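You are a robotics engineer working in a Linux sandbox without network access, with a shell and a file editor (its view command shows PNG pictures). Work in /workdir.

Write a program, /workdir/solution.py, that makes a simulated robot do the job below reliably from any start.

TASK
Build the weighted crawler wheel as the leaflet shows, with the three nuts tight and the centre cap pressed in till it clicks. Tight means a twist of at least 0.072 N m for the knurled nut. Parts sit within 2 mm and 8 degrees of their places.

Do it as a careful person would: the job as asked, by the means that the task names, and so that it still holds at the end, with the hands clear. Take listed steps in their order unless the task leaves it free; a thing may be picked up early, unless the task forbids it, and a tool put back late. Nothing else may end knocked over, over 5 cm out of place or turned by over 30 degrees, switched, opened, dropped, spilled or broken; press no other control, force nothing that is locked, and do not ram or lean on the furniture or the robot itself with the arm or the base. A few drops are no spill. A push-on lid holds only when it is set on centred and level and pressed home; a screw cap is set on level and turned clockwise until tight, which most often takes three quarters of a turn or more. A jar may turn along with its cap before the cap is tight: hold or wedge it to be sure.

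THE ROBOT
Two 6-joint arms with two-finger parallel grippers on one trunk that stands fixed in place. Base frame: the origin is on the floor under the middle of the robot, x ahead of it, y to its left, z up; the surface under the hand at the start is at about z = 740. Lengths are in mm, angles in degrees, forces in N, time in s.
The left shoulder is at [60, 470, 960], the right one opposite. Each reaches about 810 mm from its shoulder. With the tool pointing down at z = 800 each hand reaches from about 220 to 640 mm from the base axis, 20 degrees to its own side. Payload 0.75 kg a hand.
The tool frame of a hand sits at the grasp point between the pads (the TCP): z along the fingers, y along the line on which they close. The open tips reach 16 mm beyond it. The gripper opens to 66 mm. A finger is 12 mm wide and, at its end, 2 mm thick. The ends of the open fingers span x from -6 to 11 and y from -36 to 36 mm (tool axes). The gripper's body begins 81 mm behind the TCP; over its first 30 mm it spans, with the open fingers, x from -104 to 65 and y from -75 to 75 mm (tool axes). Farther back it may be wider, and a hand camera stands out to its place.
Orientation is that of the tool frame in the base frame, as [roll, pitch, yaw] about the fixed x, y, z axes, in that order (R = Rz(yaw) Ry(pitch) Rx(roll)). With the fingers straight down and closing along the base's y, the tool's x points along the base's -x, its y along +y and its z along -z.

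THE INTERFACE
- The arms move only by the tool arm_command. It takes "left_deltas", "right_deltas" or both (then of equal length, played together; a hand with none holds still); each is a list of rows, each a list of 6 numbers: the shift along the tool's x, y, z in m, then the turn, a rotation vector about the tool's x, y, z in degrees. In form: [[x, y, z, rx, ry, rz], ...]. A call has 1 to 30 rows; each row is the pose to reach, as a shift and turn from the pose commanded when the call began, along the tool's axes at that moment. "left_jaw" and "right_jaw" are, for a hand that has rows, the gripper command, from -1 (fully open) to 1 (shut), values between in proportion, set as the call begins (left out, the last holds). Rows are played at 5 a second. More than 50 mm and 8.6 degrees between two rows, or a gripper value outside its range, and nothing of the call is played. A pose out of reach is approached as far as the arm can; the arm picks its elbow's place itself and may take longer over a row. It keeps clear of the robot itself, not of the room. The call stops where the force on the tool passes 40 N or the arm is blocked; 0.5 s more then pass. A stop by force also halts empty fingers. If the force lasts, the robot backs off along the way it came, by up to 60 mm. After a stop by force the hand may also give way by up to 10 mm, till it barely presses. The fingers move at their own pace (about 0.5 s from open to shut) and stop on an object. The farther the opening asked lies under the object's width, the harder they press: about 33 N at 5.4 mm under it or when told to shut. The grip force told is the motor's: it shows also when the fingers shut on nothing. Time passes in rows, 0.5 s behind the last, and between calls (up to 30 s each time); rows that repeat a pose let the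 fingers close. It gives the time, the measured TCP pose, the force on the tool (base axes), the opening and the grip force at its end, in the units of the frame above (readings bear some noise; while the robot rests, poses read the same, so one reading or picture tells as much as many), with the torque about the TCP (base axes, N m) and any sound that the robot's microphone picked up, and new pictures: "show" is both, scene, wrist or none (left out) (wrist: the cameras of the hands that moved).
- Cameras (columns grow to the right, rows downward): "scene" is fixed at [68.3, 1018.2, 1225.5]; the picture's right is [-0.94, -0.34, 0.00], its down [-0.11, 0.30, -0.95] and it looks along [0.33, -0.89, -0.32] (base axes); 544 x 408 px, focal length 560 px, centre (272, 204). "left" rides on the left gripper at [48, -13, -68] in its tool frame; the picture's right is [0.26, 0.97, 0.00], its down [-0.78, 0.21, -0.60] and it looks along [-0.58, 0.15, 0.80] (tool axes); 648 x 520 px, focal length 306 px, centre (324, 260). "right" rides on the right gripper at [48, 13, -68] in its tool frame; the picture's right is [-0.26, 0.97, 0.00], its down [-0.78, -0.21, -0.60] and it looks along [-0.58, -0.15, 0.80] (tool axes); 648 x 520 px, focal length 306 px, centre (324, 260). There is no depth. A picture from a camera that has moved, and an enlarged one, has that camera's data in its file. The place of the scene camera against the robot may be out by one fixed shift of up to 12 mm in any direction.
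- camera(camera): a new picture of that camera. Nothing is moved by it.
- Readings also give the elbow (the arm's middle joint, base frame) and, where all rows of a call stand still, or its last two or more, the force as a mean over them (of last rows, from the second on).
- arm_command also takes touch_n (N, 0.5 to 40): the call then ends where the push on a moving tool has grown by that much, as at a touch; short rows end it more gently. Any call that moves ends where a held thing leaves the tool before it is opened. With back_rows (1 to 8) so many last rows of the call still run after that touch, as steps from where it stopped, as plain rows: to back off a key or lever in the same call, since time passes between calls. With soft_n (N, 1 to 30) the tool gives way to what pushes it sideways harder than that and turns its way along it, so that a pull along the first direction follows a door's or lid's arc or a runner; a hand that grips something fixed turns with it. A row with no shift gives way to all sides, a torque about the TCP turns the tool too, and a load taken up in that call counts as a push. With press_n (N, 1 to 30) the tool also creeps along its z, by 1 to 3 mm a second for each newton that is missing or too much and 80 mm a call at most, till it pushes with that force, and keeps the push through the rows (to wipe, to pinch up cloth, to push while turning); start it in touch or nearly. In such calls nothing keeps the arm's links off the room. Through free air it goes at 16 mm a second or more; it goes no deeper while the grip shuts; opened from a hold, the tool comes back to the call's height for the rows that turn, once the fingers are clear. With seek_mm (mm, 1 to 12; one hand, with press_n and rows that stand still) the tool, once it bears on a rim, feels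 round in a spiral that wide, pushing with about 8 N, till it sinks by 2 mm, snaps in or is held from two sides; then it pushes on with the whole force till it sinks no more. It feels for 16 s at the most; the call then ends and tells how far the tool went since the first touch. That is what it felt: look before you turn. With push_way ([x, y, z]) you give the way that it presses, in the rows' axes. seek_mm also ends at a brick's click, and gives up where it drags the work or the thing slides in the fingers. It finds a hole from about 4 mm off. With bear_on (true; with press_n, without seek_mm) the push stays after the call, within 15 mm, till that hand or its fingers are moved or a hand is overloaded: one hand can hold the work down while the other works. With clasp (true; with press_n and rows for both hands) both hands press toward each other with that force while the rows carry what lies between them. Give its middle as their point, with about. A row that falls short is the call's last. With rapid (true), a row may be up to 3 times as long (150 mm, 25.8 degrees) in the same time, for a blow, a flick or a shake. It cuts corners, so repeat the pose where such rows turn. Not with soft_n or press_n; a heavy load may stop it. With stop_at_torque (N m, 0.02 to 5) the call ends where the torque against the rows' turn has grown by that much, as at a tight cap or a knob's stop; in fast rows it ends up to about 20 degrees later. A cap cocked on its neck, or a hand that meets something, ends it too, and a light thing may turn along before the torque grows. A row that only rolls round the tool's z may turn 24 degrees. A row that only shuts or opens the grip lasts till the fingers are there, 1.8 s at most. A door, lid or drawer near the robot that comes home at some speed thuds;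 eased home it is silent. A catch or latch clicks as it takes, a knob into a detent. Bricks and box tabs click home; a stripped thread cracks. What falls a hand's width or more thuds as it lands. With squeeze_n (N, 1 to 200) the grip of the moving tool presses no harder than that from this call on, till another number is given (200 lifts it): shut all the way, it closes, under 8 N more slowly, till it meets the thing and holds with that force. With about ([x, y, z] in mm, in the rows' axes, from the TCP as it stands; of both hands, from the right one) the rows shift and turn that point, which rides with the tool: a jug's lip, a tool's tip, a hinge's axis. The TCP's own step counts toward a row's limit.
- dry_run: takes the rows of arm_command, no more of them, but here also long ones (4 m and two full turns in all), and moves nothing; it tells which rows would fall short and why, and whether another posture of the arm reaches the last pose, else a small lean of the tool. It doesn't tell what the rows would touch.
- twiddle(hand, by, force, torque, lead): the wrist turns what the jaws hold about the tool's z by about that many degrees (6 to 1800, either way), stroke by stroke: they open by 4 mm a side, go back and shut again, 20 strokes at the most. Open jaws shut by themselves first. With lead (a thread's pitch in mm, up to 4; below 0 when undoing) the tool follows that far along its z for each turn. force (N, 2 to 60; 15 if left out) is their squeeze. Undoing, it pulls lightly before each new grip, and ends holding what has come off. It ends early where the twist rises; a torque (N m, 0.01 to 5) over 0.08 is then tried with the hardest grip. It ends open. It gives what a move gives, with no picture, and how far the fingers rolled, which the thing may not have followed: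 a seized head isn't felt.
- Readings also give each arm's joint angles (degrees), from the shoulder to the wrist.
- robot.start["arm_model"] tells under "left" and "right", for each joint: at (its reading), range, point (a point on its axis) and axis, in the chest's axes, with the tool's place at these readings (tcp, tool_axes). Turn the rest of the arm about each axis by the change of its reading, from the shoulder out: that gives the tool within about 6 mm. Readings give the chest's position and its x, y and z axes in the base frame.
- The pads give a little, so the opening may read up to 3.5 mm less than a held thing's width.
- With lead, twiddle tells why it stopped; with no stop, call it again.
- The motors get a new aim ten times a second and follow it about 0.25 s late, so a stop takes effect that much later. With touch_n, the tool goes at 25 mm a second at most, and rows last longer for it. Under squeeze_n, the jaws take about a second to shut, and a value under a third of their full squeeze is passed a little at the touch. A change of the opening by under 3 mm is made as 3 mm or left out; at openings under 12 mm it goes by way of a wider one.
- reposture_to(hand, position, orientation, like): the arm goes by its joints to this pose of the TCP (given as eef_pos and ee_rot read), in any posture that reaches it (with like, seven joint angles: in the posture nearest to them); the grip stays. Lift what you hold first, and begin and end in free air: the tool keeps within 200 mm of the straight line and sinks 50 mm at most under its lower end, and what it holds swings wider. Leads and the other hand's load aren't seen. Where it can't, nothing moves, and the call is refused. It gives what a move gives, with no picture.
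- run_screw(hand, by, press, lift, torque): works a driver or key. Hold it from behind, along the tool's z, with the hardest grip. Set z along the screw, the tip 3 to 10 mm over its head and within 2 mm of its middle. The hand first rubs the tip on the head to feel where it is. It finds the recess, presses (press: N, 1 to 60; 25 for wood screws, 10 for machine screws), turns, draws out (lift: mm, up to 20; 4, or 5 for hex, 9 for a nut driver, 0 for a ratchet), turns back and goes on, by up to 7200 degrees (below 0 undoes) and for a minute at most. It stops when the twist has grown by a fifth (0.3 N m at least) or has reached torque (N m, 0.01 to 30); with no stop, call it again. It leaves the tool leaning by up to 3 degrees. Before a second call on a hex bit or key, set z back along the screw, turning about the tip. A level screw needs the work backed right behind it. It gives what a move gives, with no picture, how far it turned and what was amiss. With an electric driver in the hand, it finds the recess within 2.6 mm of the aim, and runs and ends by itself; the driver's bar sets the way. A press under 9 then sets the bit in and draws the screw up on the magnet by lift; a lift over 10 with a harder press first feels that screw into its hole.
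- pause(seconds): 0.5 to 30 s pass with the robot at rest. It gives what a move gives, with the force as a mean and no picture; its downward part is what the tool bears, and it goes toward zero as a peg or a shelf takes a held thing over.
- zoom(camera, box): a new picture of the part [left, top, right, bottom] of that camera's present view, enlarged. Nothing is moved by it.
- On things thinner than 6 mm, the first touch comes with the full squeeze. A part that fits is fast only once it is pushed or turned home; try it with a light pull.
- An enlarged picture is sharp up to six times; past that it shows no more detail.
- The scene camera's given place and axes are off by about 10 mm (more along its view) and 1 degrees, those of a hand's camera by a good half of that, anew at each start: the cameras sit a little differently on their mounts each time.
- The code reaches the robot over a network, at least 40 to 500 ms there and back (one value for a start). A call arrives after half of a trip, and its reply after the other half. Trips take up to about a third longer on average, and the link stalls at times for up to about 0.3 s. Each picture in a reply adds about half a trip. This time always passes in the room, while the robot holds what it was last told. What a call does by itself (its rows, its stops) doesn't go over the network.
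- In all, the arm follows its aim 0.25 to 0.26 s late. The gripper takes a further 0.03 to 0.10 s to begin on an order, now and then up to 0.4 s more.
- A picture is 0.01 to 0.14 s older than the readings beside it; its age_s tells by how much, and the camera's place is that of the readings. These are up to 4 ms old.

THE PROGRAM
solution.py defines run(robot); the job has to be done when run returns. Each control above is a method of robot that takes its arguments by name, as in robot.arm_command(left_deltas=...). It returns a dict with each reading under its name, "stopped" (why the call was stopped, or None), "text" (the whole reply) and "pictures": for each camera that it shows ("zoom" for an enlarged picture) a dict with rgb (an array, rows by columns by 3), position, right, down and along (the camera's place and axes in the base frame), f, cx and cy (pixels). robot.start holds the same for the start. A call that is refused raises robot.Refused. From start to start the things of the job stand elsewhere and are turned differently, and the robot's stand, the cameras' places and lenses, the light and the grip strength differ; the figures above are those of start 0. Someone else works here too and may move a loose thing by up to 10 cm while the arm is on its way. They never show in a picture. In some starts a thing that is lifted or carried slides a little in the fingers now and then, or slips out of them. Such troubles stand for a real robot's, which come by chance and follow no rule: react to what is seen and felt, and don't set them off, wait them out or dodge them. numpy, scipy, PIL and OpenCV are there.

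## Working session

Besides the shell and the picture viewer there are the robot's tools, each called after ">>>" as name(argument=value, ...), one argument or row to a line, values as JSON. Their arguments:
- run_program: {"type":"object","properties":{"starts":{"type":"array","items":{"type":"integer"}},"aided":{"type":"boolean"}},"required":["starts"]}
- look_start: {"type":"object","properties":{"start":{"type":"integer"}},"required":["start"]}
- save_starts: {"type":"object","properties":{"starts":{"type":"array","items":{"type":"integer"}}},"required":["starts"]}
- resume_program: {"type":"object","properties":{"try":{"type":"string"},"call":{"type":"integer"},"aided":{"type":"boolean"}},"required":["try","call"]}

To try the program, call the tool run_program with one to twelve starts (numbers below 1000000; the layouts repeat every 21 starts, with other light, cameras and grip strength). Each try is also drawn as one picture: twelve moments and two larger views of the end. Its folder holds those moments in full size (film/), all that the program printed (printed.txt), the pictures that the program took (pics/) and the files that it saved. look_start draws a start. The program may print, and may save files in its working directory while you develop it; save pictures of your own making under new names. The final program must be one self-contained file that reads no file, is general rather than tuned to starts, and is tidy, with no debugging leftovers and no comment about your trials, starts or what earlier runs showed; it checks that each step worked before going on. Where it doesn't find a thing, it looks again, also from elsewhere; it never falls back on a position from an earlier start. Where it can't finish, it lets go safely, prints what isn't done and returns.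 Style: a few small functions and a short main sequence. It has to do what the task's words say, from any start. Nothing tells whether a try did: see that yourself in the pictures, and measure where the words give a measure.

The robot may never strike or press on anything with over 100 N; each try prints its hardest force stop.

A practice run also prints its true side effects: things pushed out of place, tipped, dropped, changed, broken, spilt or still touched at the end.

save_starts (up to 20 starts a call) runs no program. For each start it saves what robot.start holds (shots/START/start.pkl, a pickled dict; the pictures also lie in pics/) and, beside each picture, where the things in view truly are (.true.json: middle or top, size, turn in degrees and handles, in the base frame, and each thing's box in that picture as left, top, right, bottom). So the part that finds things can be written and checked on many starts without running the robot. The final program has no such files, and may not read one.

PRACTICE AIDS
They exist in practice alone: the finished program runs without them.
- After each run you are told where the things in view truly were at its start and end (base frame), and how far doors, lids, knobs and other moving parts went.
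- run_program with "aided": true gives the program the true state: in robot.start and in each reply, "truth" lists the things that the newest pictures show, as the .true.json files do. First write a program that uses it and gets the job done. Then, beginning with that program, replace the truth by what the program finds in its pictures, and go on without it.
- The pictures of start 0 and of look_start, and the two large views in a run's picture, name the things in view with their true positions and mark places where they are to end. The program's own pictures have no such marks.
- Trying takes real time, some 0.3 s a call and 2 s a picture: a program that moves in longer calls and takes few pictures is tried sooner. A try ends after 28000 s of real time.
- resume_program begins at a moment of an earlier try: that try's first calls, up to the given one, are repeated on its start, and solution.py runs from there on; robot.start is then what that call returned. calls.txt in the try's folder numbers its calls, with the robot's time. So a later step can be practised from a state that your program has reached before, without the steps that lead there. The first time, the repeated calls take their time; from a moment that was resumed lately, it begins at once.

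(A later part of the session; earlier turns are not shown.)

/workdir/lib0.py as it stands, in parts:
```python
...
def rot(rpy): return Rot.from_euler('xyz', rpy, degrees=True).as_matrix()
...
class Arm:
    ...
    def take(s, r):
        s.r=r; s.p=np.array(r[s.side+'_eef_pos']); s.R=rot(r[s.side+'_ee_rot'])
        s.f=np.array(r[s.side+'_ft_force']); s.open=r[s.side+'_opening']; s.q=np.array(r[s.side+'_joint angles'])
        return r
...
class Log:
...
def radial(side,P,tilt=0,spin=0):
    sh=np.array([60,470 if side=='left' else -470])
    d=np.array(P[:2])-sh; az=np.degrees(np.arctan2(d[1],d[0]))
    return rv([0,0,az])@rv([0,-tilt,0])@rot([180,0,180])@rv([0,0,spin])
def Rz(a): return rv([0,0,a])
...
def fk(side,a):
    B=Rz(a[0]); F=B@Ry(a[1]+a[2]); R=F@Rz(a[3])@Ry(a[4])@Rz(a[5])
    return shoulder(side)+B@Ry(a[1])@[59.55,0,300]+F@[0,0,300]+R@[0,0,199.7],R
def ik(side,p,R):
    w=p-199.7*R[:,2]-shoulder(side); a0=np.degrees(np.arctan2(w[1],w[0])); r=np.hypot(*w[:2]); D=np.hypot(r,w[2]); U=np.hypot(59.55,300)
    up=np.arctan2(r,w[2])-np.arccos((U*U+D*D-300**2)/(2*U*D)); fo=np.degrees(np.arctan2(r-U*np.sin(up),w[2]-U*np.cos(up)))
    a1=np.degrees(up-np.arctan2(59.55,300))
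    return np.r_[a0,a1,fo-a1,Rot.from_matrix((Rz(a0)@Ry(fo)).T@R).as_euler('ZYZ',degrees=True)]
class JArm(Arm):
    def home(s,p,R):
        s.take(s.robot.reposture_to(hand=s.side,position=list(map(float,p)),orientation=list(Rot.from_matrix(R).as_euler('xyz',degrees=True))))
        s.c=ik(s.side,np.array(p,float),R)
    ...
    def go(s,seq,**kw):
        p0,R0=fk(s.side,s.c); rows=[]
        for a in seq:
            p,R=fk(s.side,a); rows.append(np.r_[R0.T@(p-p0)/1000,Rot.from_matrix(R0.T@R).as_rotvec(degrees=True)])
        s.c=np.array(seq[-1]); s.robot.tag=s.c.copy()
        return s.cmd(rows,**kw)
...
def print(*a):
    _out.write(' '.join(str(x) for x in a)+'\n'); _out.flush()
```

View /workdir/v/a.png

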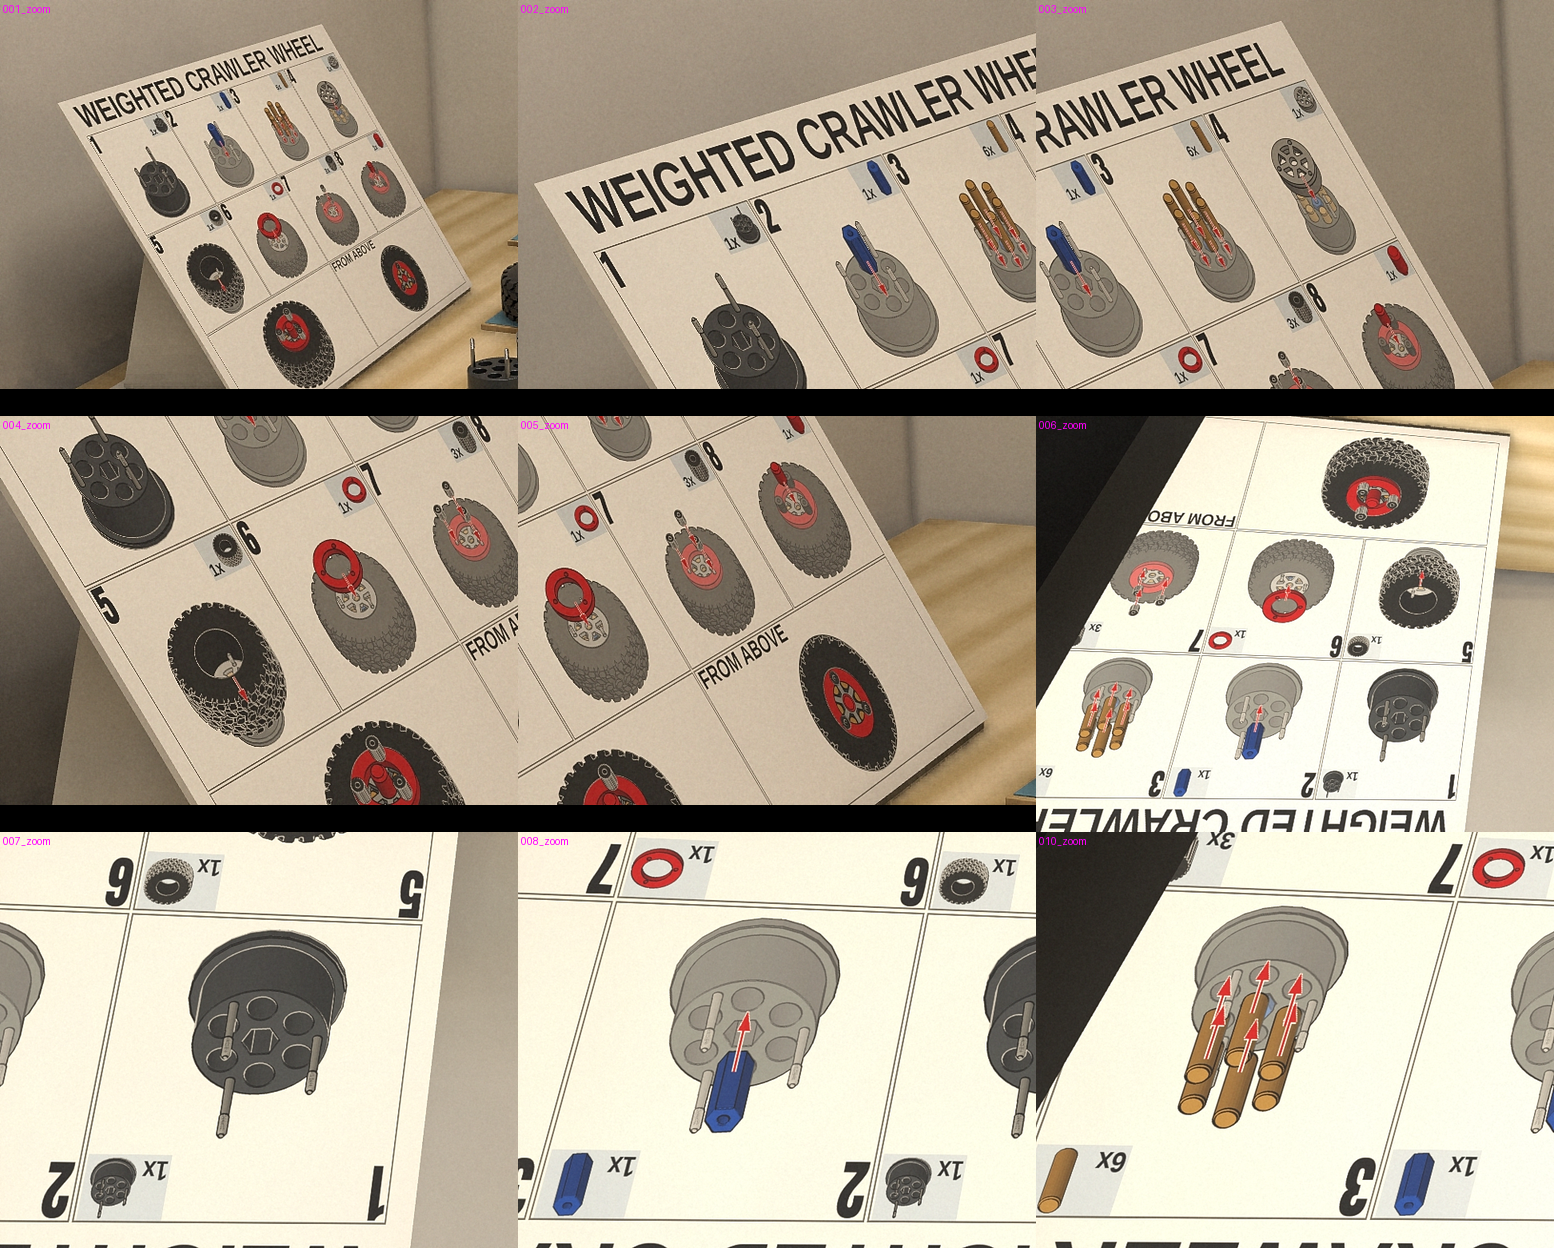

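View /workdir/v/b.png

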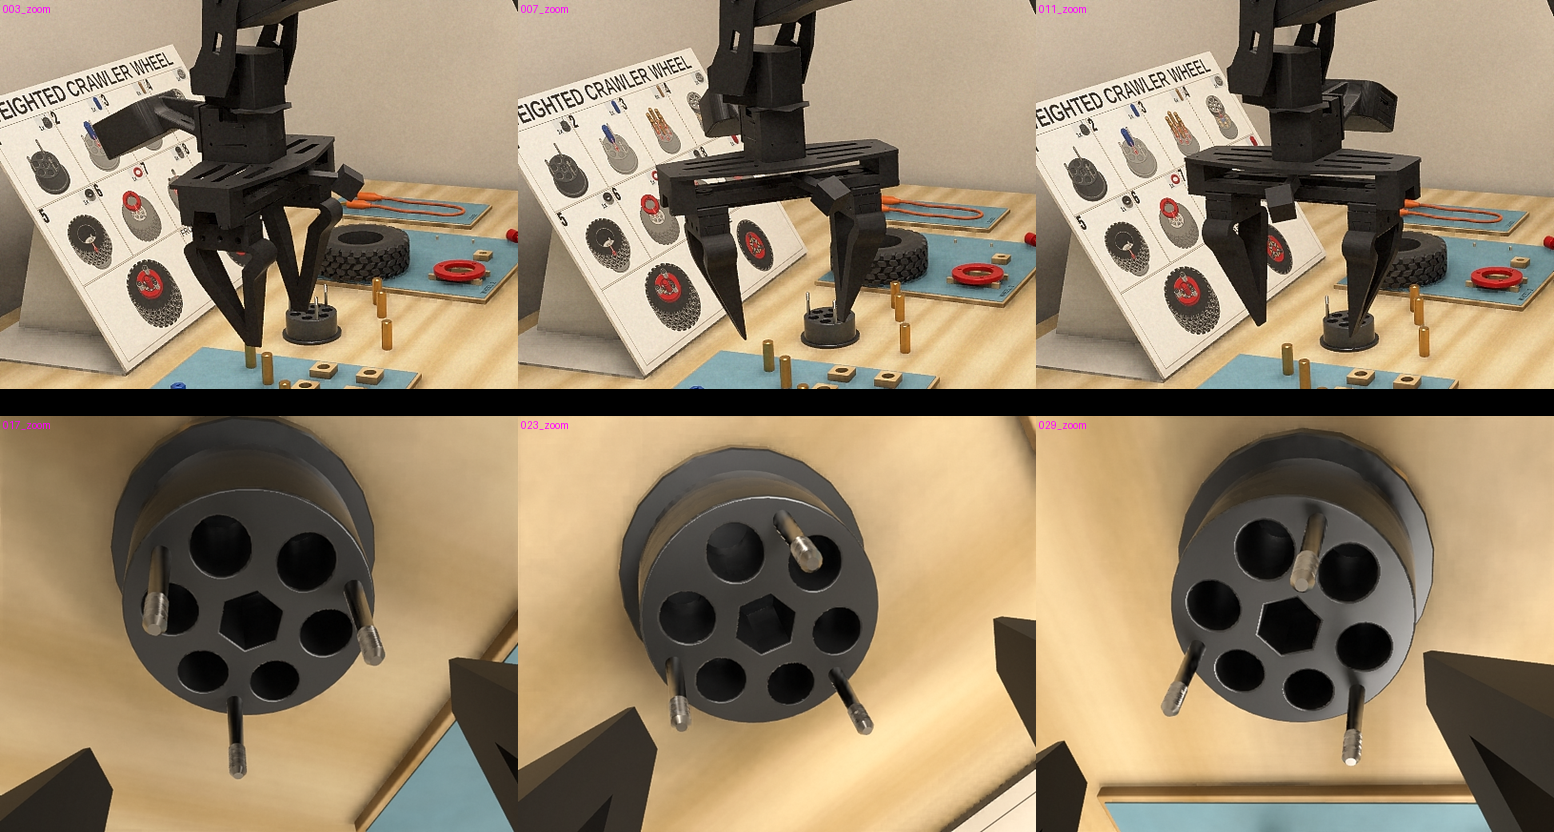

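```bash
cd /workdir && cat > an4.py <<'E'
exec(open('lib0.py').read().split('_out=open')[0])
def jac(side,a):
    p,R=fk(side,a); J=np.zeros((6,6))
    for j in range(6):
        q,S=fk(side,a+1e-3*np.eye(6)[j]); J[:3,j]=(q-p)/1000/np.radians(1e-3); J[3:,j]=Rot.from_matrix(S@R.T).as_rotvec()/np.radians(1e-3)
    return J
rows=[]
for s in range(21,29):
    L=pickle.load(open(f'runs/010_start{s}/log.pkl','rb'))
    for side in('left','right'):
        k=0
        for name,kw,r in L:
            if name=='arm_command' and side+'_deltas' in kw:
                a=ik(side,np.array(r[side+'_eef_pos']),rot(r[side+'_ee_rot'])); c=r['tag']; k+=1
                tau=jac(side,a).T@np.r_[r[side+'_ft_force'],r[side+'_moment']]
                rows.append((s,side,k,a,c-a,tau,r.get('probe'),r.get('stopped')))
    del L
pickle.dump(rows,open('ctl.pkl','wb'))
for s,side,k,a,d,tau,pb,st in rows:
    if s in(21,) and side=='left': print(k,a.round(0),d,tau,'P' if pb is not None else '',st or '')
E
python3 an4.py
```

```text
1 [-35.   3. 119.   0.  59.   0.] [-0.25  0.2  -0.26 -0.   -0.24 -0.05] [ 0.26 -1.3  -1.37 -0.01  0.08 -0.06]  
2 [-35.   3. 119.   0.  59.   0.] [-0.25  0.2  -0.35 -0.   -0.15 -0.05] [ 0.41 -1.56 -1.67  0.11  0.   -0.02]  
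3 [-35.   3. 119.  -0.  59.   0.] [-0.17  0.17 -0.4   0.12 -0.17 -0.03] [-0.24 -1.1  -1.34 -0.02 -0.    0.02]  
4 [-35.   3. 119.  -0.  59.   0.] [-0.21  0.13 -0.44  0.12 -0.09 -0.07] [ 0.24 -1.   -1.51  0.02 -0.18 -0.04]  
5 [-35.   3. 119.  -0.  59.   0.] [-0.22  0.17 -0.51  0.12 -0.16 -0.08] [-0.35  0.2  -0.11 -0.09  0.06  0.03]  
6 [  0.  -8. 116.   0.  73.   0.] [-0.02 -1.1  -0.82 -0.11  0.22 -0.19] [-0.1   1.78  1.04  0.02 -0.73  0.01]  
7 [-28.  -8. 116.  -0.  73.   0.] [-0.1  -0.85 -0.65  0.21 -0.11 -0.16] [-0.1   1.67  1.7  -0.17 -0.26 -0.01]  
8 [-55.  -3. 111.  -0.  74.  -0.] [ 0.13  0.08 -1.05  0.    0.27  0.23] [-0.06  0.58  3.72 -0.11  1.97  0.04]  
9 [-58.  30.  63.  -0.  88.  -0.] [-0.13 -0.39 -0.97  0.1   0.25  0.17] [ 0.59  1.64  4.79  0.33  3.15 -0.03]  
10 [-38.  27.  70.  -0.  85.  -0.] [-0.2  -1.8  -0.28  0.   -0.02  0.  ] [ 0.03 -0.33 -4.18  0.05 -3.09 -0.01]  
11 [-15.  27.  71.   0.  85.  -0.] [-0.08 -1.64 -0.59 -0.1   0.23  0.12] [ 0.11  0.42 -2.89  0.15 -2.6  -0.02]  
12 [-38.  47.  47. -33.  75.  -6.] [ 0.31 -0.28 -1.36 -0.71  0.09  0.06] [-2.28  1.47  4.51  0.42  4.45  0.05]  
13 [-40.  48.  47. -25.  64.   1.] [-0.09 -0.56 -0.65 -0.02  0.    0.08] [-0.97  0.99  3.    0.05  2.48 -0.04]  
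14 [-40.  50.  43.  -5.  86.  24.] [-0.22 -0.45 -0.85  0.25  0.15  0.02] [-0.7   2.93  5.5  -0.14  4.27 -0.06]  
15 [-41.  42.  60. -18.  70.  27.] [ 0.06 -2.13 -0.14 -0.39 -0.12  0.29] [ 1.38 -0.93 -5.54 -0.06 -4.44  0.04]  
16 [-59.  45.  61.  36.  63.  33.] [ 0.02 -0.69  0.06  0.42 -0.29 -0.08] [-0.78 -2.43 -2.45  0.36 -0.9  -0.04]  
17 [-51.  45.  63.  16.  54.  39.] [-0.03 -1.09 -0.24 -0.08 -0.14  0.08] [-0.51 -1.38 -3.36  0.26 -2.06  0.05]  
18 [-50.  49.  41.   2.  64.  66.] [ 0.17 -0.47 -0.82 -0.23  0.12  0.17] [0.17 2.45 5.32 0.09 4.33 0.04]  
19 [-38.  48.  50. -10.  60.  94.] [ 0.02 -2.23 -0.22 -0.57 -0.05  0.54] [ 0.91 -1.02 -5.56  0.02 -4.72  0.01]  
20 [-47.   2. 126.  12.  39. -91.] [-0.43 -1.14 -0.15  0.35 -0.01 -0.58] [-0.16  0.05 -3.62  0.1  -1.85 -0.05]  
21 [-47.  46.  56.   6.  99. -82.] [ 0.14 -0.36 -0.84 -0.15  0.24  0.18] [ 0.34  1.86  4.59  0.    3.03 -0.03]  
22 [ -9.  40.  61. -18. 109.  -2.] [-0.12 -2.09  0.04 -0.22  0.41  0.45] [ 1.8  -0.02 -4.44  0.29 -4.07 -0.05]  
23 [-52.  41.  64.   3.  73.   3.] [ 0.21 -0.75  0.59  0.21 -0.77 -0.08] [-0.14 -1.84 -1.   -0.17  0.18 -0.04]  
24 [-58.  47.  59.  -3.  78.  -3.] [-0.12 -0.26 -1.11 -0.1   0.31 -0.34] [-0.32  2.07  5.13  0.13  3.47  0.04] P 
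25 [-52.  43.  64.   3.  72.   3.] [-0.   -2.15 -0.12  0.3  -0.18  0.11] [-0.22 -0.76 -5.28 -0.12 -4.01 -0.04] P 
26 [-58.  47.  60.  -3.  78.  -3.] [-0.1  -0.13 -1.39 -0.1   0.67 -0.23] [-0.23  1.7   4.9   0.21  3.46  0.1 ] P 
27 [-17.   9. 120.   3.  49.   3.] [ 0.11 -1.33  0.07  0.26 -0.29 -0.11] [-0.19  0.44 -3.2  -0.17 -1.89 -0.05]  
28 [-23.  14. 115.  -3.  55.  -3.] [ 0.05 -0.09 -1.04 -0.17  0.58  0.19] [-0.18  0.65  2.94  0.07  1.38  0.04] P 
29 [-17.   9. 120.   3.  50.   3.] [ 0.02 -1.46  0.24  0.23 -0.63  0.11] [ 0.1   0.53 -2.99 -0.01 -1.78 -0.07] P 
30 [-23.  14. 115.  -3.  55.  -3.] [ 0.01 -0.06 -0.94 -0.41  0.24  0.31] [-0.25  0.83  3.71  0.14  1.69  0.11] P 
31 [-27.  50.  55.   4.  39.   2.] [ 0.06 -0.5  -0.82 -0.55 -0.55  0.55] [ 0.19  1.12  4.37 -0.09  3.16 -0.04]  
32 [-33.  56.  49.  -3.  44.  -3.] [-0.02 -0.43 -0.91 -0.12  0.12 -0.  ] [0.01 1.98 4.85 0.17 3.33 0.07] P 
33 [-27.  52.  54.   2.  39.   3.] [-0.11 -2.46  0.16  0.68 -0.64 -0.12] [ 0.13  0.07 -4.69 -0.04 -3.58 -0.08] P 
34 [-33.  56.  50.  -3.  44.  -3.] [-0.03 -0.34 -1.11 -0.19  0.31 -0.06] [-0.06  1.32  4.42  0.1   3.22  0.02] P 
35 [ -0.  -3. 106.  -0.  78.   0.] [ 0.02 -1.38  0.21  0.2   0.07 -0.12] [-0.13 -0.29 -4.03 -0.19 -2.89 -0.06]  
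```

```bash
cd /workdir && cat > t2.py <<'E'
def run(robot):
    robot=Log(robot); s='right'; A=JArm(robot,s)
    P=np.array([340,0,830.]); R=radial(s,P)
    robot.reposture_to(hand='left',position=[390,470,1000],orientation=[180,0,180])
    A.home(P+[0,0,60],R); a=ik(s,P,R); u=Rz(a[0])
    def show(t): print(t,u.T@(A.p-P),Rot.from_matrix(u.T@A.R@R.T@u).as_rotvec(degrees=True),A.r['clock'])
    hi=ik(s,P+[0,0,40],R); lo=a; big=np.array([2,0,3,2,0,2.])
    for k in range(8):
        A.go([hi+big*.5,hi+big]); A.go([(hi+lo)/2+big/2,lo,lo,lo]); show('two calls')
    for k in range(8):
        A.go([hi+big*.5,hi+big,hi+big,(hi+lo)/2+big/2,lo,lo,lo]); show('one call')
    for step in(.02,.1,.4):
        for k in range(8):
            A.go([A.c-[step,0,0,0,0,0]]*3); show('waist %g'%step)
    for k in range(4): A.go([A.c]*3); show('still')
    for k in range(4): A.take(robot.pause(seconds=1)); show('pause')
    for step in(.02,.1):
        for k in range(8):
            A.go([A.c+[0,0,0,0,step,0]]*3); show('wrist %g'%step)
    for k in range(8):
        A.go([A.c+[0,.2,0,0,-.2,0]]*3); show('down')
    for k in range(8):
        A.go([A.c-[.5,0,0,0,0,0],A.c-[.5,0,0,0,0,0],A.c,A.c,A.c]); show('out and back')
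E
cat lib0.py t2.py > solution.py
```

```text
(no output)
```

>>> run_program(
  starts=[0],
)

```text
start 0: the program ran to its end; ended at 161 s after 90 calls; force stops 0; side effects: none; picture: runs/011_start0/film.png
truly, at the start (base frame, mm): wheel barrel middle [568.0, -83.0, 765.0], turned -81.0 degrees; brass slug middle [506.0, 118.0, 762.0], turned -89.0 degrees; brass slug middle [533.0, -192.0, 755.0], turned 91.0 degrees; brass slug middle [550.0, 63.0, 762.0], turned 147.0 degrees; brass slug middle [514.0, -154.0, 755.0], turned 52.0 degrees; brass slug middle [584.0, 31.0, 762.0], turned 30.0 degrees; brass slug middle [477.0, -70.0, 755.0], turned -99.0 degrees; hex hub middle [600.0, 144.0, 760.0], turned 173.0 degrees; spoked face middle [466.0, 282.0, 747.0], turned -108.0 degrees; crawler tyre middle [590.0, -288.0, 768.0], turned -86.0 degrees; bead ring middle [464.0, -288.0, 757.0], turned -92.0 degrees; knurled nut middle [436.0, -503.0, 745.0], turned 152.0 degrees; knurled nut middle [316.0, -277.0, 745.0], turned 169.0 degrees; centre cap middle [437.0, -445.0, 755.0], turned 78.0 degrees; wheel tyre board middle [530.0, -345.0, 747.0], turned -92.0 degrees; wheel weight board middle [536.0, 108.0, 747.0], turned -89.0 degrees
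truly, at the end (base frame, mm): wheel barrel middle [568.0, -83.0, 765.0], turned -81.0 degrees; brass slug middle [506.0, 118.0, 762.0], turned -89.0 degrees; brass slug middle [533.0, -192.0, 755.0], turned 91.0 degrees; brass slug middle [550.0, 63.0, 762.0], turned 147.0 degrees; brass slug middle [514.0, -154.0, 755.0], turned 52.0 degrees; brass slug middle [584.0, 31.0, 762.0], turned 30.0 degrees; brass slug middle [477.0, -70.0, 755.0], turned -99.0 degrees; hex hub middle [600.0, 144.0, 760.0], turned 173.0 degrees; spoked face middle [466.0, 282.0, 747.0], turned -108.0 degrees; crawler tyre middle [590.0, -288.0, 768.0], turned -86.0 degrees; bead ring middle [464.0, -288.0, 757.0], turned -92.0 degrees; wheel weight board middle [536.0, 108.0, 747.0], turned -89.0 degrees; yellow phase lead middle [603.0, 407.0, 750.0]; blue phase lead middle [604.0, 317.0, 750.0]; wheel tyre board middle [530.0, -345.0, 747.0], turned -92.0 degrees; first lead board middle [628.0, 362.0, 743.0], turned -90.0 degrees
```

```bash
cd /workdir && cat runs/011_start0/dbg.txt
```

```text
two calls [-5.26  0.82 -8.  ] [-0.1   1.5  -0.31] 7.8
two calls [-2.78 -0.03 -4.1 ] [ 0.4   0.7  -0.12] 11.2
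two calls [-4.27 -0.45 -7.1 ] [ 0.2   1.   -0.12] 14.5
two calls [-4.29 -0.23 -4.5 ] [ 0.2   0.8  -0.12] 17.8
two calls [-5.42 -0.09 -7.9 ] [ 0.    1.3  -0.22] 21.0
two calls [-2.86  0.51 -7.1 ] [ 0.1   0.9  -0.12] 24.3
two calls [-3.45  0.51 -6.  ] [ 0.1   0.9  -0.32] 27.6
two calls [-3.07  0.27 -5.8 ] [-0.1   1.   -0.31] 30.9
one call [-3.14 -0.59 -3.9 ] [ 0.    0.7  -0.32] 33.4
one call [-2.49 -1.48 -5.5 ] [ 0.    0.7  -0.22] 35.8
one call [-4.74 -1.43 -6.3 ] [ 0.3   1.1  -0.32] 38.3
one call [-4.78  0.41 -6.2 ] [ 0.    1.2  -0.32] 40.7
one call [-3.16 -0.37 -6.6 ] [ 0.4   1.   -0.32] 43.1
one call [-3.32  0.7  -6.3 ] [ 0.1   1.2  -0.02] 45.5
one call [-3.63  1.21 -5.4 ] [ 0.    0.9  -0.32] 48.0
one call [-2.4   0.32 -6.1 ] [ 0.1   1.   -0.22] 50.5
waist 0.02 [-2.54  0.35 -6.5 ] [ 0.1   1.   -0.22] 52.1
waist 0.02 [-2.54  0.35 -6.7 ] [ 0.1   1.   -0.22] 53.8
waist 0.02 [-2.49  0.27 -7.1 ] [ 0.1   1.   -0.22] 55.5
waist 0.02 [-2.79  0.2  -7.5 ] [ 0.    1.1  -0.22] 57.1
waist 0.02 [-2.97  0.1  -7.8 ] [ 0.    1.1  -0.22] 58.7
waist 0.02 [-3.24  0.16 -8.1 ] [ 0.    1.1  -0.22] 60.4
waist 0.02 [-3.41  0.06 -8.3 ] [ 0.    1.2  -0.12] 62.0
waist 0.02 [-3.45 -0.07 -8.5 ] [ 0.    1.2  -0.12] 63.6
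waist 0.1 [-3.3  -0.92 -8.7 ] [ 0.    1.2  -0.12] 65.3
waist 0.1 [-3.23 -1.81 -8.9 ] [ 0.    1.2  -0.12] 67.0
waist 0.1 [-3.58 -3.76 -9.2 ] [-0.1   1.2  -0.41] 68.6
waist 0.1 [-3.66 -3.81 -9.3 ] [-0.1   1.2  -0.41] 70.3
waist 0.1 [-3.74 -5.84 -9.5 ] [-0.09  1.2  -0.61] 71.9
waist 0.1 [-3.57 -6.32 -9.6 ] [-0.19  1.2  -0.51] 73.7
waist 0.1 [-2.96 -7.93 -9.8 ] [-0.09  1.   -0.71] 75.3
waist 0.1 [-2.86 -8.69 -9.9 ] [-0.09  1.   -0.81] 77.0
waist 0.4 [ -3.21 -12.39 -10.1 ] [-0.09  1.1  -1.01] 78.6
waist 0.4 [ -4.58 -16.35 -10.5 ] [-0.08  1.5  -1.41] 80.2
waist 0.4 [ -4.51 -20.96 -10.3 ] [ 0.02  1.4  -2.02] 81.8
waist 0.4 [ -4.73 -24.7  -10.5 ] [ 0.03  1.4  -2.42] 83.4
waist 0.4 [ -4.58 -27.87 -10.5 ] [ 0.13  1.4  -2.72] 85.0
waist 0.4 [ -5.   -30.68 -10.6 ] [ 0.04  1.4  -3.02] 86.7
waist 0.4 [ -5.21 -36.39 -10.5 ] [ 0.14  1.3  -3.42] 88.4
waist 0.4 [ -5.66 -38.18 -10.6 ] [ 0.05  1.5  -3.72] 90.1
still [ -5.47 -38.3  -10.4 ] [ 0.05  1.5  -3.82] 91.7
still [ -5.28 -38.42 -10.4 ] [ 0.05  1.5  -3.82] 93.2
still [ -5.15 -38.45 -10.3 ] [ 0.05  1.5  -3.82] 95.0
still [ -5.01 -38.49 -10.4 ] [ 0.05  1.4  -3.82] 96.6
pause [ -4.87 -38.52 -10.4 ] [ 0.05  1.4  -3.82] 98.8
pause [ -4.82 -38.61 -10.4 ] [-0.05  1.4  -3.81] 100.9
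pause [ -4.77 -38.69 -10.4 ] [-0.05  1.4  -3.81] 102.9
pause [ -4.72 -38.78 -10.5 ] [-0.05  1.4  -3.81] 104.9
wrist 0.02 [ -4.8  -38.83 -10.5 ] [-0.05  1.5  -3.81] 106.5
wrist 0.02 [ -4.89 -38.88 -10.7 ] [-0.05  1.5  -3.81] 108.2
wrist 0.02 [ -4.98 -38.93 -10.8 ] [-0.05  1.5  -3.81] 109.8
wrist 0.02 [ -5.06 -38.98 -10.9 ] [-0.05  1.5  -3.81] 111.4
wrist 0.02 [ -5.18 -39.17 -10.9 ] [-0.05  1.5  -3.81] 113.0
wrist 0.02 [ -5.27 -39.22 -11.  ] [-0.05  1.5  -3.81] 114.7
wrist 0.02 [ -5.35 -39.27 -11.1 ] [-0.05  1.6  -3.81] 116.3
wrist 0.02 [ -5.44 -39.32 -11.2 ] [-0.05  1.6  -3.81] 118.0
wrist 0.1 [ -6.64 -39.46 -12.8 ] [-0.04  1.7  -3.81] 119.6
wrist 0.1 [ -6.64 -39.46 -12.8 ] [-0.04  1.7  -3.81] 121.3
wrist 0.1 [ -6.59 -39.54 -12.9 ] [-0.04  1.7  -3.81] 122.9
wrist 0.1 [ -6.73 -39.51 -13.  ] [-0.04  1.7  -3.91] 124.6
wrist 0.1 [ -8.05 -39.25 -13.4 ] [-0.02  2.1  -4.21] 126.2
wrist 0.1 [ -8.13 -39.3  -13.3 ] [-0.02  2.1  -4.21] 127.8
wrist 0.1 [ -8.22 -39.35 -13.3 ] [-0.02  2.1  -4.21] 129.4
wrist 0.1 [ -9.42 -39.48 -13.3 ] [-0.01  2.4  -4.21] 131.1
down [ -9.28 -39.52 -13.3 ] [-0.01  2.4  -4.21] 132.7
down [ -9.23 -39.6  -13.3 ] [-0.11  2.41 -4.21] 134.4
down [ -8.37 -39.68 -13.4 ] [-0.12  2.21 -4.21] 136.0
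down [ -7.88 -39.73 -14.4 ] [-0.13  2.01 -4.21] 137.6
down [ -7.96 -39.78 -17.9 ] [-0.12  2.21 -4.21] 139.3
down [ -7.28 -39.95 -19.2 ] [-0.13  2.01 -4.21] 140.9
down [ -7.05 -39.94 -20.4 ] [-0.13  2.01 -4.21] 142.6
down [ -6.78 -40.01 -22.2 ] [-0.13  2.01 -4.21] 144.4
out and back [ -7.83 -42.15 -23.1 ] [-0.01  2.3  -4.31] 146.5
out and back [ -6.53 -41.02 -23.3 ] [-0.02  2.   -4.41] 148.6
out and back [ -6.6  -41.88 -23.4 ] [-0.02  2.   -4.41] 150.6
out and back [ -6.58 -42.1  -23.5 ] [-0.02  2.   -4.41] 152.6
out and back [ -6.53 -41.6  -23.6 ] [-0.02  2.   -4.41] 154.6
out and back [ -6.39 -41.05 -23.8 ] [-0.12  2.01 -4.41] 156.7
out and back [ -6.56 -41.74 -23.9 ] [-0.12  2.11 -4.41] 158.7
out and back [ -8.19 -40.96 -26.2 ] [-0.11  2.31 -4.41] 160.7
```

```bash
cd /workdir && cat > t2.py <<'E'
def run(robot):
    robot=Log(robot); s='right'; A=JArm(robot,s)
    P=np.array([340,0,830.]); R=radial(s,P)
    robot.reposture_to(hand='left',position=[390,470,1000],orientation=[180,0,180])
    A.home(P+[0,0,60],R); a=ik(s,P,R); u=Rz(a[0])
    def show(t):
        p,S=fk(s,A.c); u=Rz(A.c[0]); print(t,u.T@(A.p-p),Rot.from_matrix(u.T@A.R@S.T@u).as_rotvec(degrees=True),A.r['clock'],'y %.2f'%(Rz(a[0]).T@(A.p-P))[1])
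    hi=ik(s,P+[0,0,40],R); lo=a; big=np.array([2,0,3,2,0,2.])
    for k in range(6):
        A.home(*fk(s,hi+big)); A.home(*fk(s,lo)); show('repost')
    A.go([A.c-[.5,0,0,0,0,0]]*3)
    for k in range(20):
        A.go([A.c-[.03,0,0,0,0,0]]*2); show('waist .03')
    for k in range(8):
        A.go([A.c-[.02*i,0,0,0,0,0] for i in range(1,21)]); show('slow .4')
    for k in range(8):
        A.go([A.c-[.4,0,0,0,0,0]]*12); show('step hold')
    for k in range(8):
        A.go([A.c-[.4,0,0,0,0,0]]*3,touch_n=20); show('touch')
    for k in range(8):
        A.go([A.c-[.4,0,0,0,0,0]]*3,soft_n=30); show('soft')
    for k in range(6):
        A.home(P+[0,0,150],R); A.go([ik(s,P+[0,0,120],R)]*2); show('before'); A.go([A.c]*3,press_n=2); show('press')
E
cat lib0.py t2.py > solution.py
```

```text
(no output)
```

>>> run_program(
  starts=[0],
)

```text
start 0: the program ran to its end; ended at 174 s after 85 calls; force stops 0; side effects: none; picture: runs/012_start0/film.png
truly, at the start (base frame, mm): wheel barrel middle [568.0, -83.0, 765.0], turned -81.0 degrees; brass slug middle [506.0, 118.0, 762.0], turned -89.0 degrees; brass slug middle [533.0, -192.0, 755.0], turned 91.0 degrees; brass slug middle [550.0, 63.0, 762.0], turned 147.0 degrees; brass slug middle [514.0, -154.0, 755.0], turned 52.0 degrees; brass slug middle [584.0, 31.0, 762.0], turned 30.0 degrees; brass slug middle [477.0, -70.0, 755.0], turned -99.0 degrees; hex hub middle [600.0, 144.0, 760.0], turned 173.0 degrees; spoked face middle [466.0, 282.0, 747.0], turned -108.0 degrees; crawler tyre middle [590.0, -288.0, 768.0], turned -86.0 degrees; bead ring middle [464.0, -288.0, 757.0], turned -92.0 degrees; knurled nut middle [436.0, -503.0, 745.0], turned 152.0 degrees; knurled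 nut middle [316.0, -277.0, 745.0], turned 169.0 degrees; centre cap middle [437.0, -445.0, 755.0], turned 78.0 degrees; wheel tyre board middle [530.0, -345.0, 747.0], turned -92.0 degrees; wheel weight board middle [536.0, 108.0, 747.0], turned -89.0 degrees
truly, at the end (base frame, mm): wheel barrel middle [568.0, -83.0, 765.0], turned -81.0 degrees; brass slug middle [506.0, 118.0, 762.0], turned -89.0 degrees; brass slug middle [533.0, -192.0, 755.0], turned 91.0 degrees; brass slug middle [550.0, 63.0, 762.0], turned 147.0 degrees; brass slug middle [514.0, -154.0, 755.0], turned 52.0 degrees; brass slug middle [584.0, 31.0, 762.0], turned 30.0 degrees; brass slug middle [477.0, -70.0, 755.0], turned -99.0 degrees; hex hub middle [600.0, 144.0, 760.0], turned 173.0 degrees; spoked face middle [466.0, 282.0, 747.0], turned -108.0 degrees; crawler tyre middle [590.0, -288.0, 768.0], turned -86.0 degrees; bead ring middle [464.0, -288.0, 757.0], turned -92.0 degrees; centre cap middle [437.0, -445.0, 755.0], turned 78.0 degrees; wheel weight board middle [536.0, 108.0, 747.0], turned -89.0 degrees; yellow phase lead middle [603.0, 407.0, 750.0]; blue phase lead middle [604.0, 317.0, 750.0]; first lead board middle [628.0, 362.0, 743.0], turned -90.0 degrees
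```

```bash
cd /workdir && cat runs/012_start0/dbg.txt | cut -c1-200
```

```text
repost [-3.05  0.04 -4.3 ] [ 0.2   0.8  -0.12] 7.2 y 0.04
repost [-3.71 -0.23 -5.8 ] [ 0.2   1.   -0.42] 9.9 y -0.23
repost [-4.05  0.15 -5.8 ] [ 0.    1.2  -0.22] 12.6 y 0.15
repost [-3.65 -0.31 -5.4 ] [-0.1   1.   -0.41] 15.2 y -0.31
repost [-4.    0.06 -6.  ] [-0.1   1.2  -0.31] 17.9 y 0.06
repost [-2.75 -0.47 -3.5 ] [ 0.    0.6  -0.22] 20.6 y -0.47
waist .03 [-3.43  1.23 -6.6 ] [-0.    0.9   0.11] 23.7 y -3.80
waist .03 [-3.38  1.43 -6.8 ] [-0.    0.9   0.14] 25.1 y -3.88
waist .03 [-3.43  1.22 -6.9 ] [-0.    0.9   0.17] 26.5 y -4.38
waist .03 [-3.43  1.5  -7.1 ] [-0.   1.   0.2] 28.1 y -4.38
waist .03 [-3.56  1.24 -7.3 ] [-0.    1.    0.13] 29.5 y -4.93
waist .03 [-3.56  1.52 -7.4 ] [-0.    1.    0.16] 31.0 y -4.93
waist .03 [-3.3   1.38 -7.3 ] [-0.    1.    0.09] 32.5 y -5.36
waist .03 [-3.26  1.22 -7.5 ] [-0.    1.    0.12] 33.9 y -5.80
waist .03 [-3.21  1.42 -7.6 ] [-0.    1.    0.15] 35.4 y -5.89
waist .03 [-3.33  0.93 -7.8 ] [-0.    1.    0.18] 36.9 y -6.66
waist .03 [-3.27  1.13 -7.9 ] [-0.    1.    0.21] 38.3 y -6.75
waist .03 [-3.29  1.06 -8.  ] [-0.    1.1   0.24] 39.7 y -7.11
waist .03 [-3.32  1.2  -8.1 ] [-0.    1.1   0.27] 41.1 y -7.24
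waist .03 [-3.32  1.49 -8.2 ] [-0.   1.1  0.3] 42.5 y -7.24
waist .03 [-3.24  0.88 -8.1 ] [-0.1   1.1   0.04] 44.0 y -8.14
waist .03 [-3.33  1.11 -8.3 ] [-0.1   1.1   0.07] 45.4 y -8.19
waist .03 [-3.41  1.35 -8.5 ] [-0.1  1.1  0.1] 46.9 y -8.24
waist .03 [-3.63  1.03 -9.1 ] [-0.1   1.1   0.03] 48.3 y -8.84
waist .03 [-3.71  1.26 -9.2 ] [-0.1   1.2   0.06] 49.8 y -8.89
waist .03 [-3.8   1.49 -9.4 ] [-0.1   1.2   0.09] 51.3 y -8.94
slow .4 [-3.03  1.41 -9.4 ] [-0.1   1.    0.29] 56.4 y -12.84
slow .4 [ -4.23   1.48 -11.4 ] [-0.1   1.1   0.29] 61.4 y -16.52
slow .4 [ -5.44   0.68 -11.6 ] [-0.1   1.5   0.09] 66.5 y -21.06
slow .4 [ -4.74   1.21 -10.9 ] [-0.    1.4   0.18] 71.6 y -24.34
slow .4 [ -4.64   1.23 -10.6 ] [0.1  1.4  0.18] 76.7 y -28.11
slow .4 [ -4.82   0.8  -11.  ] [-0.    1.4   0.18] 81.8 y -32.31
slow .4 [-4.3   0.82 -9.9 ] [0.1  1.4  0.08] 86.9 y -36.10
slow .4 [ -4.37   0.17 -10.3 ] [-0.    1.5   0.08] 92.0 y -40.52
step hold [ -4.19   1.27 -10.3 ] [-0.    1.5   0.28] 95.5 y -43.22
step hold [ -4.21   0.62 -10.2 ] [0.1  1.5  0.18] 99.0 y -47.64
step hold [ -4.11   0.53 -10.4 ] [ 0.    1.4  -0.02] 102.5 y -51.52
step hold [ -4.18   0.54 -10.6 ] [-0.    1.4   0.28] 105.9 y -55.27
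step hold [ -3.94   0.51 -10.8 ] [0.2  1.4  0.18] 109.3 y -59.09
step hold [ -3.55   1.97 -11.2 ] [-0.1   1.2   0.19] 112.7 y -61.46
step hold [ -3.51   0.62 -11.2 ] [-0.    1.2   0.08] 116.1 y -66.57
step hold [ -4.1    0.78 -10.7 ] [-0.    1.4   0.08] 119.5 y -70.10
touch [ -3.83   1.34 -10.4 ] [-0.    1.5   0.28] 121.2 y -73.34
touch [ -3.48  -0.88 -10.6 ] [-0.2   1.3   0.09] 122.8 y -79.34
touch [ -3.36   1.34 -10.8 ] [-0.    1.3   0.08] 124.5 y -80.92
touch [ -3.86   1.35 -10.2 ] [-0.    1.5   0.18] 126.1 y -84.58
touch [ -3.54   1.63 -10.4 ] [-0.2   1.4   0.29] 127.8 y -88.10
touch [ -3.71   0.69 -10.4 ] [-0.    1.4   0.08] 129.4 y -92.74
touch [ -4.22   1.4  -10.3 ] [-0.    1.6   0.28] 131.1 y -95.69
touch [ -3.26   1.51 -10.4 ] [-0.2   1.4   0.29] 132.7 y -99.48
soft [ -3.21   0.28 -10.4 ] [0.1  1.3  0.28] 134.4 y -104.44
soft [ -3.57   1.19 -10.8 ] [0.1  1.4  0.28] 136.0 y -107.19
soft [ -2.81   1.48 -10.8 ] [-0.1   1.2   0.29] 137.6 y -110.78
soft [ -3.38   1.62 -10.7 ] [-0.1   1.4   0.29] 139.3 y -114.24
soft [ -2.66   1.72 -11.  ] [-0.1   1.2   0.29] 140.9 y -118.01
soft [ -3.13   0.93 -11.  ] [-0.    1.3   0.18] 142.6 y -122.38
soft [ -3.97   1.13 -11.2 ] [-0.1   1.5   0.29] 144.4 y -125.68
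soft [ -3.3    1.81 -11.3 ] [-0.2   1.4   0.39] 146.1 y -128.87
before [ -2.53   1.52 -20.3 ] [-0.1   2.5   0.19] 149.3 y 1.52
press [ -2.55   1.16 -24.  ] [-0.1   2.5   0.19] 150.9 y 1.16
before [ -1.83   1.12 -19.3 ] [-0.1   2.3   0.09] 153.8 y 1.12
press [ -1.87   0.98 -23.1 ] [-0.1   2.2   0.09] 155.4 y 0.98
before [ -0.08   1.12 -14.  ] [-0.1   1.7   0.09] 158.4 y 1.12
press [ -0.36   1.18 -19.  ] [-0.1   1.8   0.09] 160.1 y 1.18
before [ -0.34   0.96 -14.1 ] [-0.1   1.7   0.09] 163.0 y 0.96
press [ -0.96   0.83 -19.  ] [-0.1   1.9   0.09] 164.6 y 0.83
before [ -1.51   0.97 -16.4 ] [-0.1   2.    0.09] 167.4 y 0.97
press [ -1.01   0.91 -18.9 ] [-0.1   1.9   0.09] 169.0 y 0.91
before [ -2.6    0.66 -19.9 ] [-0.1   2.3   0.09] 171.8 y 0.66
press [ -3.02   0.76 -24.4 ] [-0.1   2.3   0.09] 173.5 y 0.76
```

```bash
cd /workdir && cat > t2.py <<'E'
def run(robot):
    robot=Log(robot); s='right'; A=JArm(robot,s)
    P=np.array([340,0,830.]); R=radial(s,P)
    robot.reposture_to(hand='left',position=[390,470,1000],orientation=[180,0,180])
    A.home(P+[0,0,60],R); a=ik(s,P,R); u=Rz(a[0])
    def show(t):
        p,S=fk(s,A.c); u=Rz(A.c[0]); print(t,u.T@(A.p-p),Rot.from_matrix(u.T@A.R@S.T@u).as_rotvec(degrees=True),A.q[[0,1,3,4,5,6]],A.c-A.a())
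    A.go([a+[0,-1.2,-.5,0,0,0]]*2)
    for k in range(10):
        A.go([A.c-[.4,0,0,0,0,0]]*2); show('move '); A.go([A.c]*2); show('still');  A.go([A.c-[.005,0,0,0,0,0]]*2); show('tiny ')
    A.go([A.c+[0,0,0,0,1,0]]*2)
    for k in range(20):
        A.go([A.c+[0,0,0,0,.06,0]]*2); show('wrist')
    for k in range(12):
        A.go([A.c-[.06,0,0,0,0,0]]*2); show('waist')
E
cat lib0.py t2.py > solution.py
```

```text
(no output)
```

>>> run_program(
  starts=[0],
)

```text
start 0: the program ran to its end; ended at 98 s after 66 calls; force stops 0; side effects: none; picture: runs/013_start0/film.png
truly, at the start (base frame, mm): wheel barrel middle [568.0, -83.0, 765.0], turned -81.0 degrees; brass slug middle [506.0, 118.0, 762.0], turned -89.0 degrees; brass slug middle [533.0, -192.0, 755.0], turned 91.0 degrees; brass slug middle [550.0, 63.0, 762.0], turned 147.0 degrees; brass slug middle [514.0, -154.0, 755.0], turned 52.0 degrees; brass slug middle [584.0, 31.0, 762.0], turned 30.0 degrees; brass slug middle [477.0, -70.0, 755.0], turned -99.0 degrees; hex hub middle [600.0, 144.0, 760.0], turned 173.0 degrees; spoked face middle [466.0, 282.0, 747.0], turned -108.0 degrees; crawler tyre middle [590.0, -288.0, 768.0], turned -86.0 degrees; bead ring middle [464.0, -288.0, 757.0], turned -92.0 degrees; knurled nut middle [436.0, -503.0, 745.0], turned 152.0 degrees; knurled nut middle [316.0, -277.0, 745.0], turned 169.0 degrees; centre cap middle [437.0, -445.0, 755.0], turned 78.0 degrees; wheel tyre board middle [530.0, -345.0, 747.0], turned -92.0 degrees; wheel weight board middle [536.0, 108.0, 747.0], turned -89.0 degrees
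truly, at the end (base frame, mm): wheel barrel middle [568.0, -83.0, 765.0], turned -81.0 degrees; brass slug middle [506.0, 118.0, 762.0], turned -89.0 degrees; brass slug middle [533.0, -192.0, 755.0], turned 91.0 degrees; brass slug middle [550.0, 63.0, 762.0], turned 147.0 degrees; brass slug middle [514.0, -154.0, 755.0], turned 52.0 degrees; brass slug middle [584.0, 31.0, 762.0], turned 30.0 degrees; brass slug middle [477.0, -70.0, 755.0], turned -99.0 degrees; hex hub middle [600.0, 144.0, 760.0], turned 173.0 degrees; spoked face middle [466.0, 282.0, 747.0], turned -108.0 degrees; crawler tyre middle [590.0, -288.0, 768.0], turned -86.0 degrees; bead ring middle [464.0, -288.0, 757.0], turned -92.0 degrees; wheel weight board middle [536.0, 108.0, 747.0], turned -89.0 degrees; yellow phase lead middle [603.0, 407.0, 750.0]; blue phase lead middle [604.0, 317.0, 750.0]; wheel tyre board middle [530.0, -345.0, 747.0], turned -92.0 degrees; first lead board middle [628.0, 362.0, 743.0], turned -90.0 degrees
```

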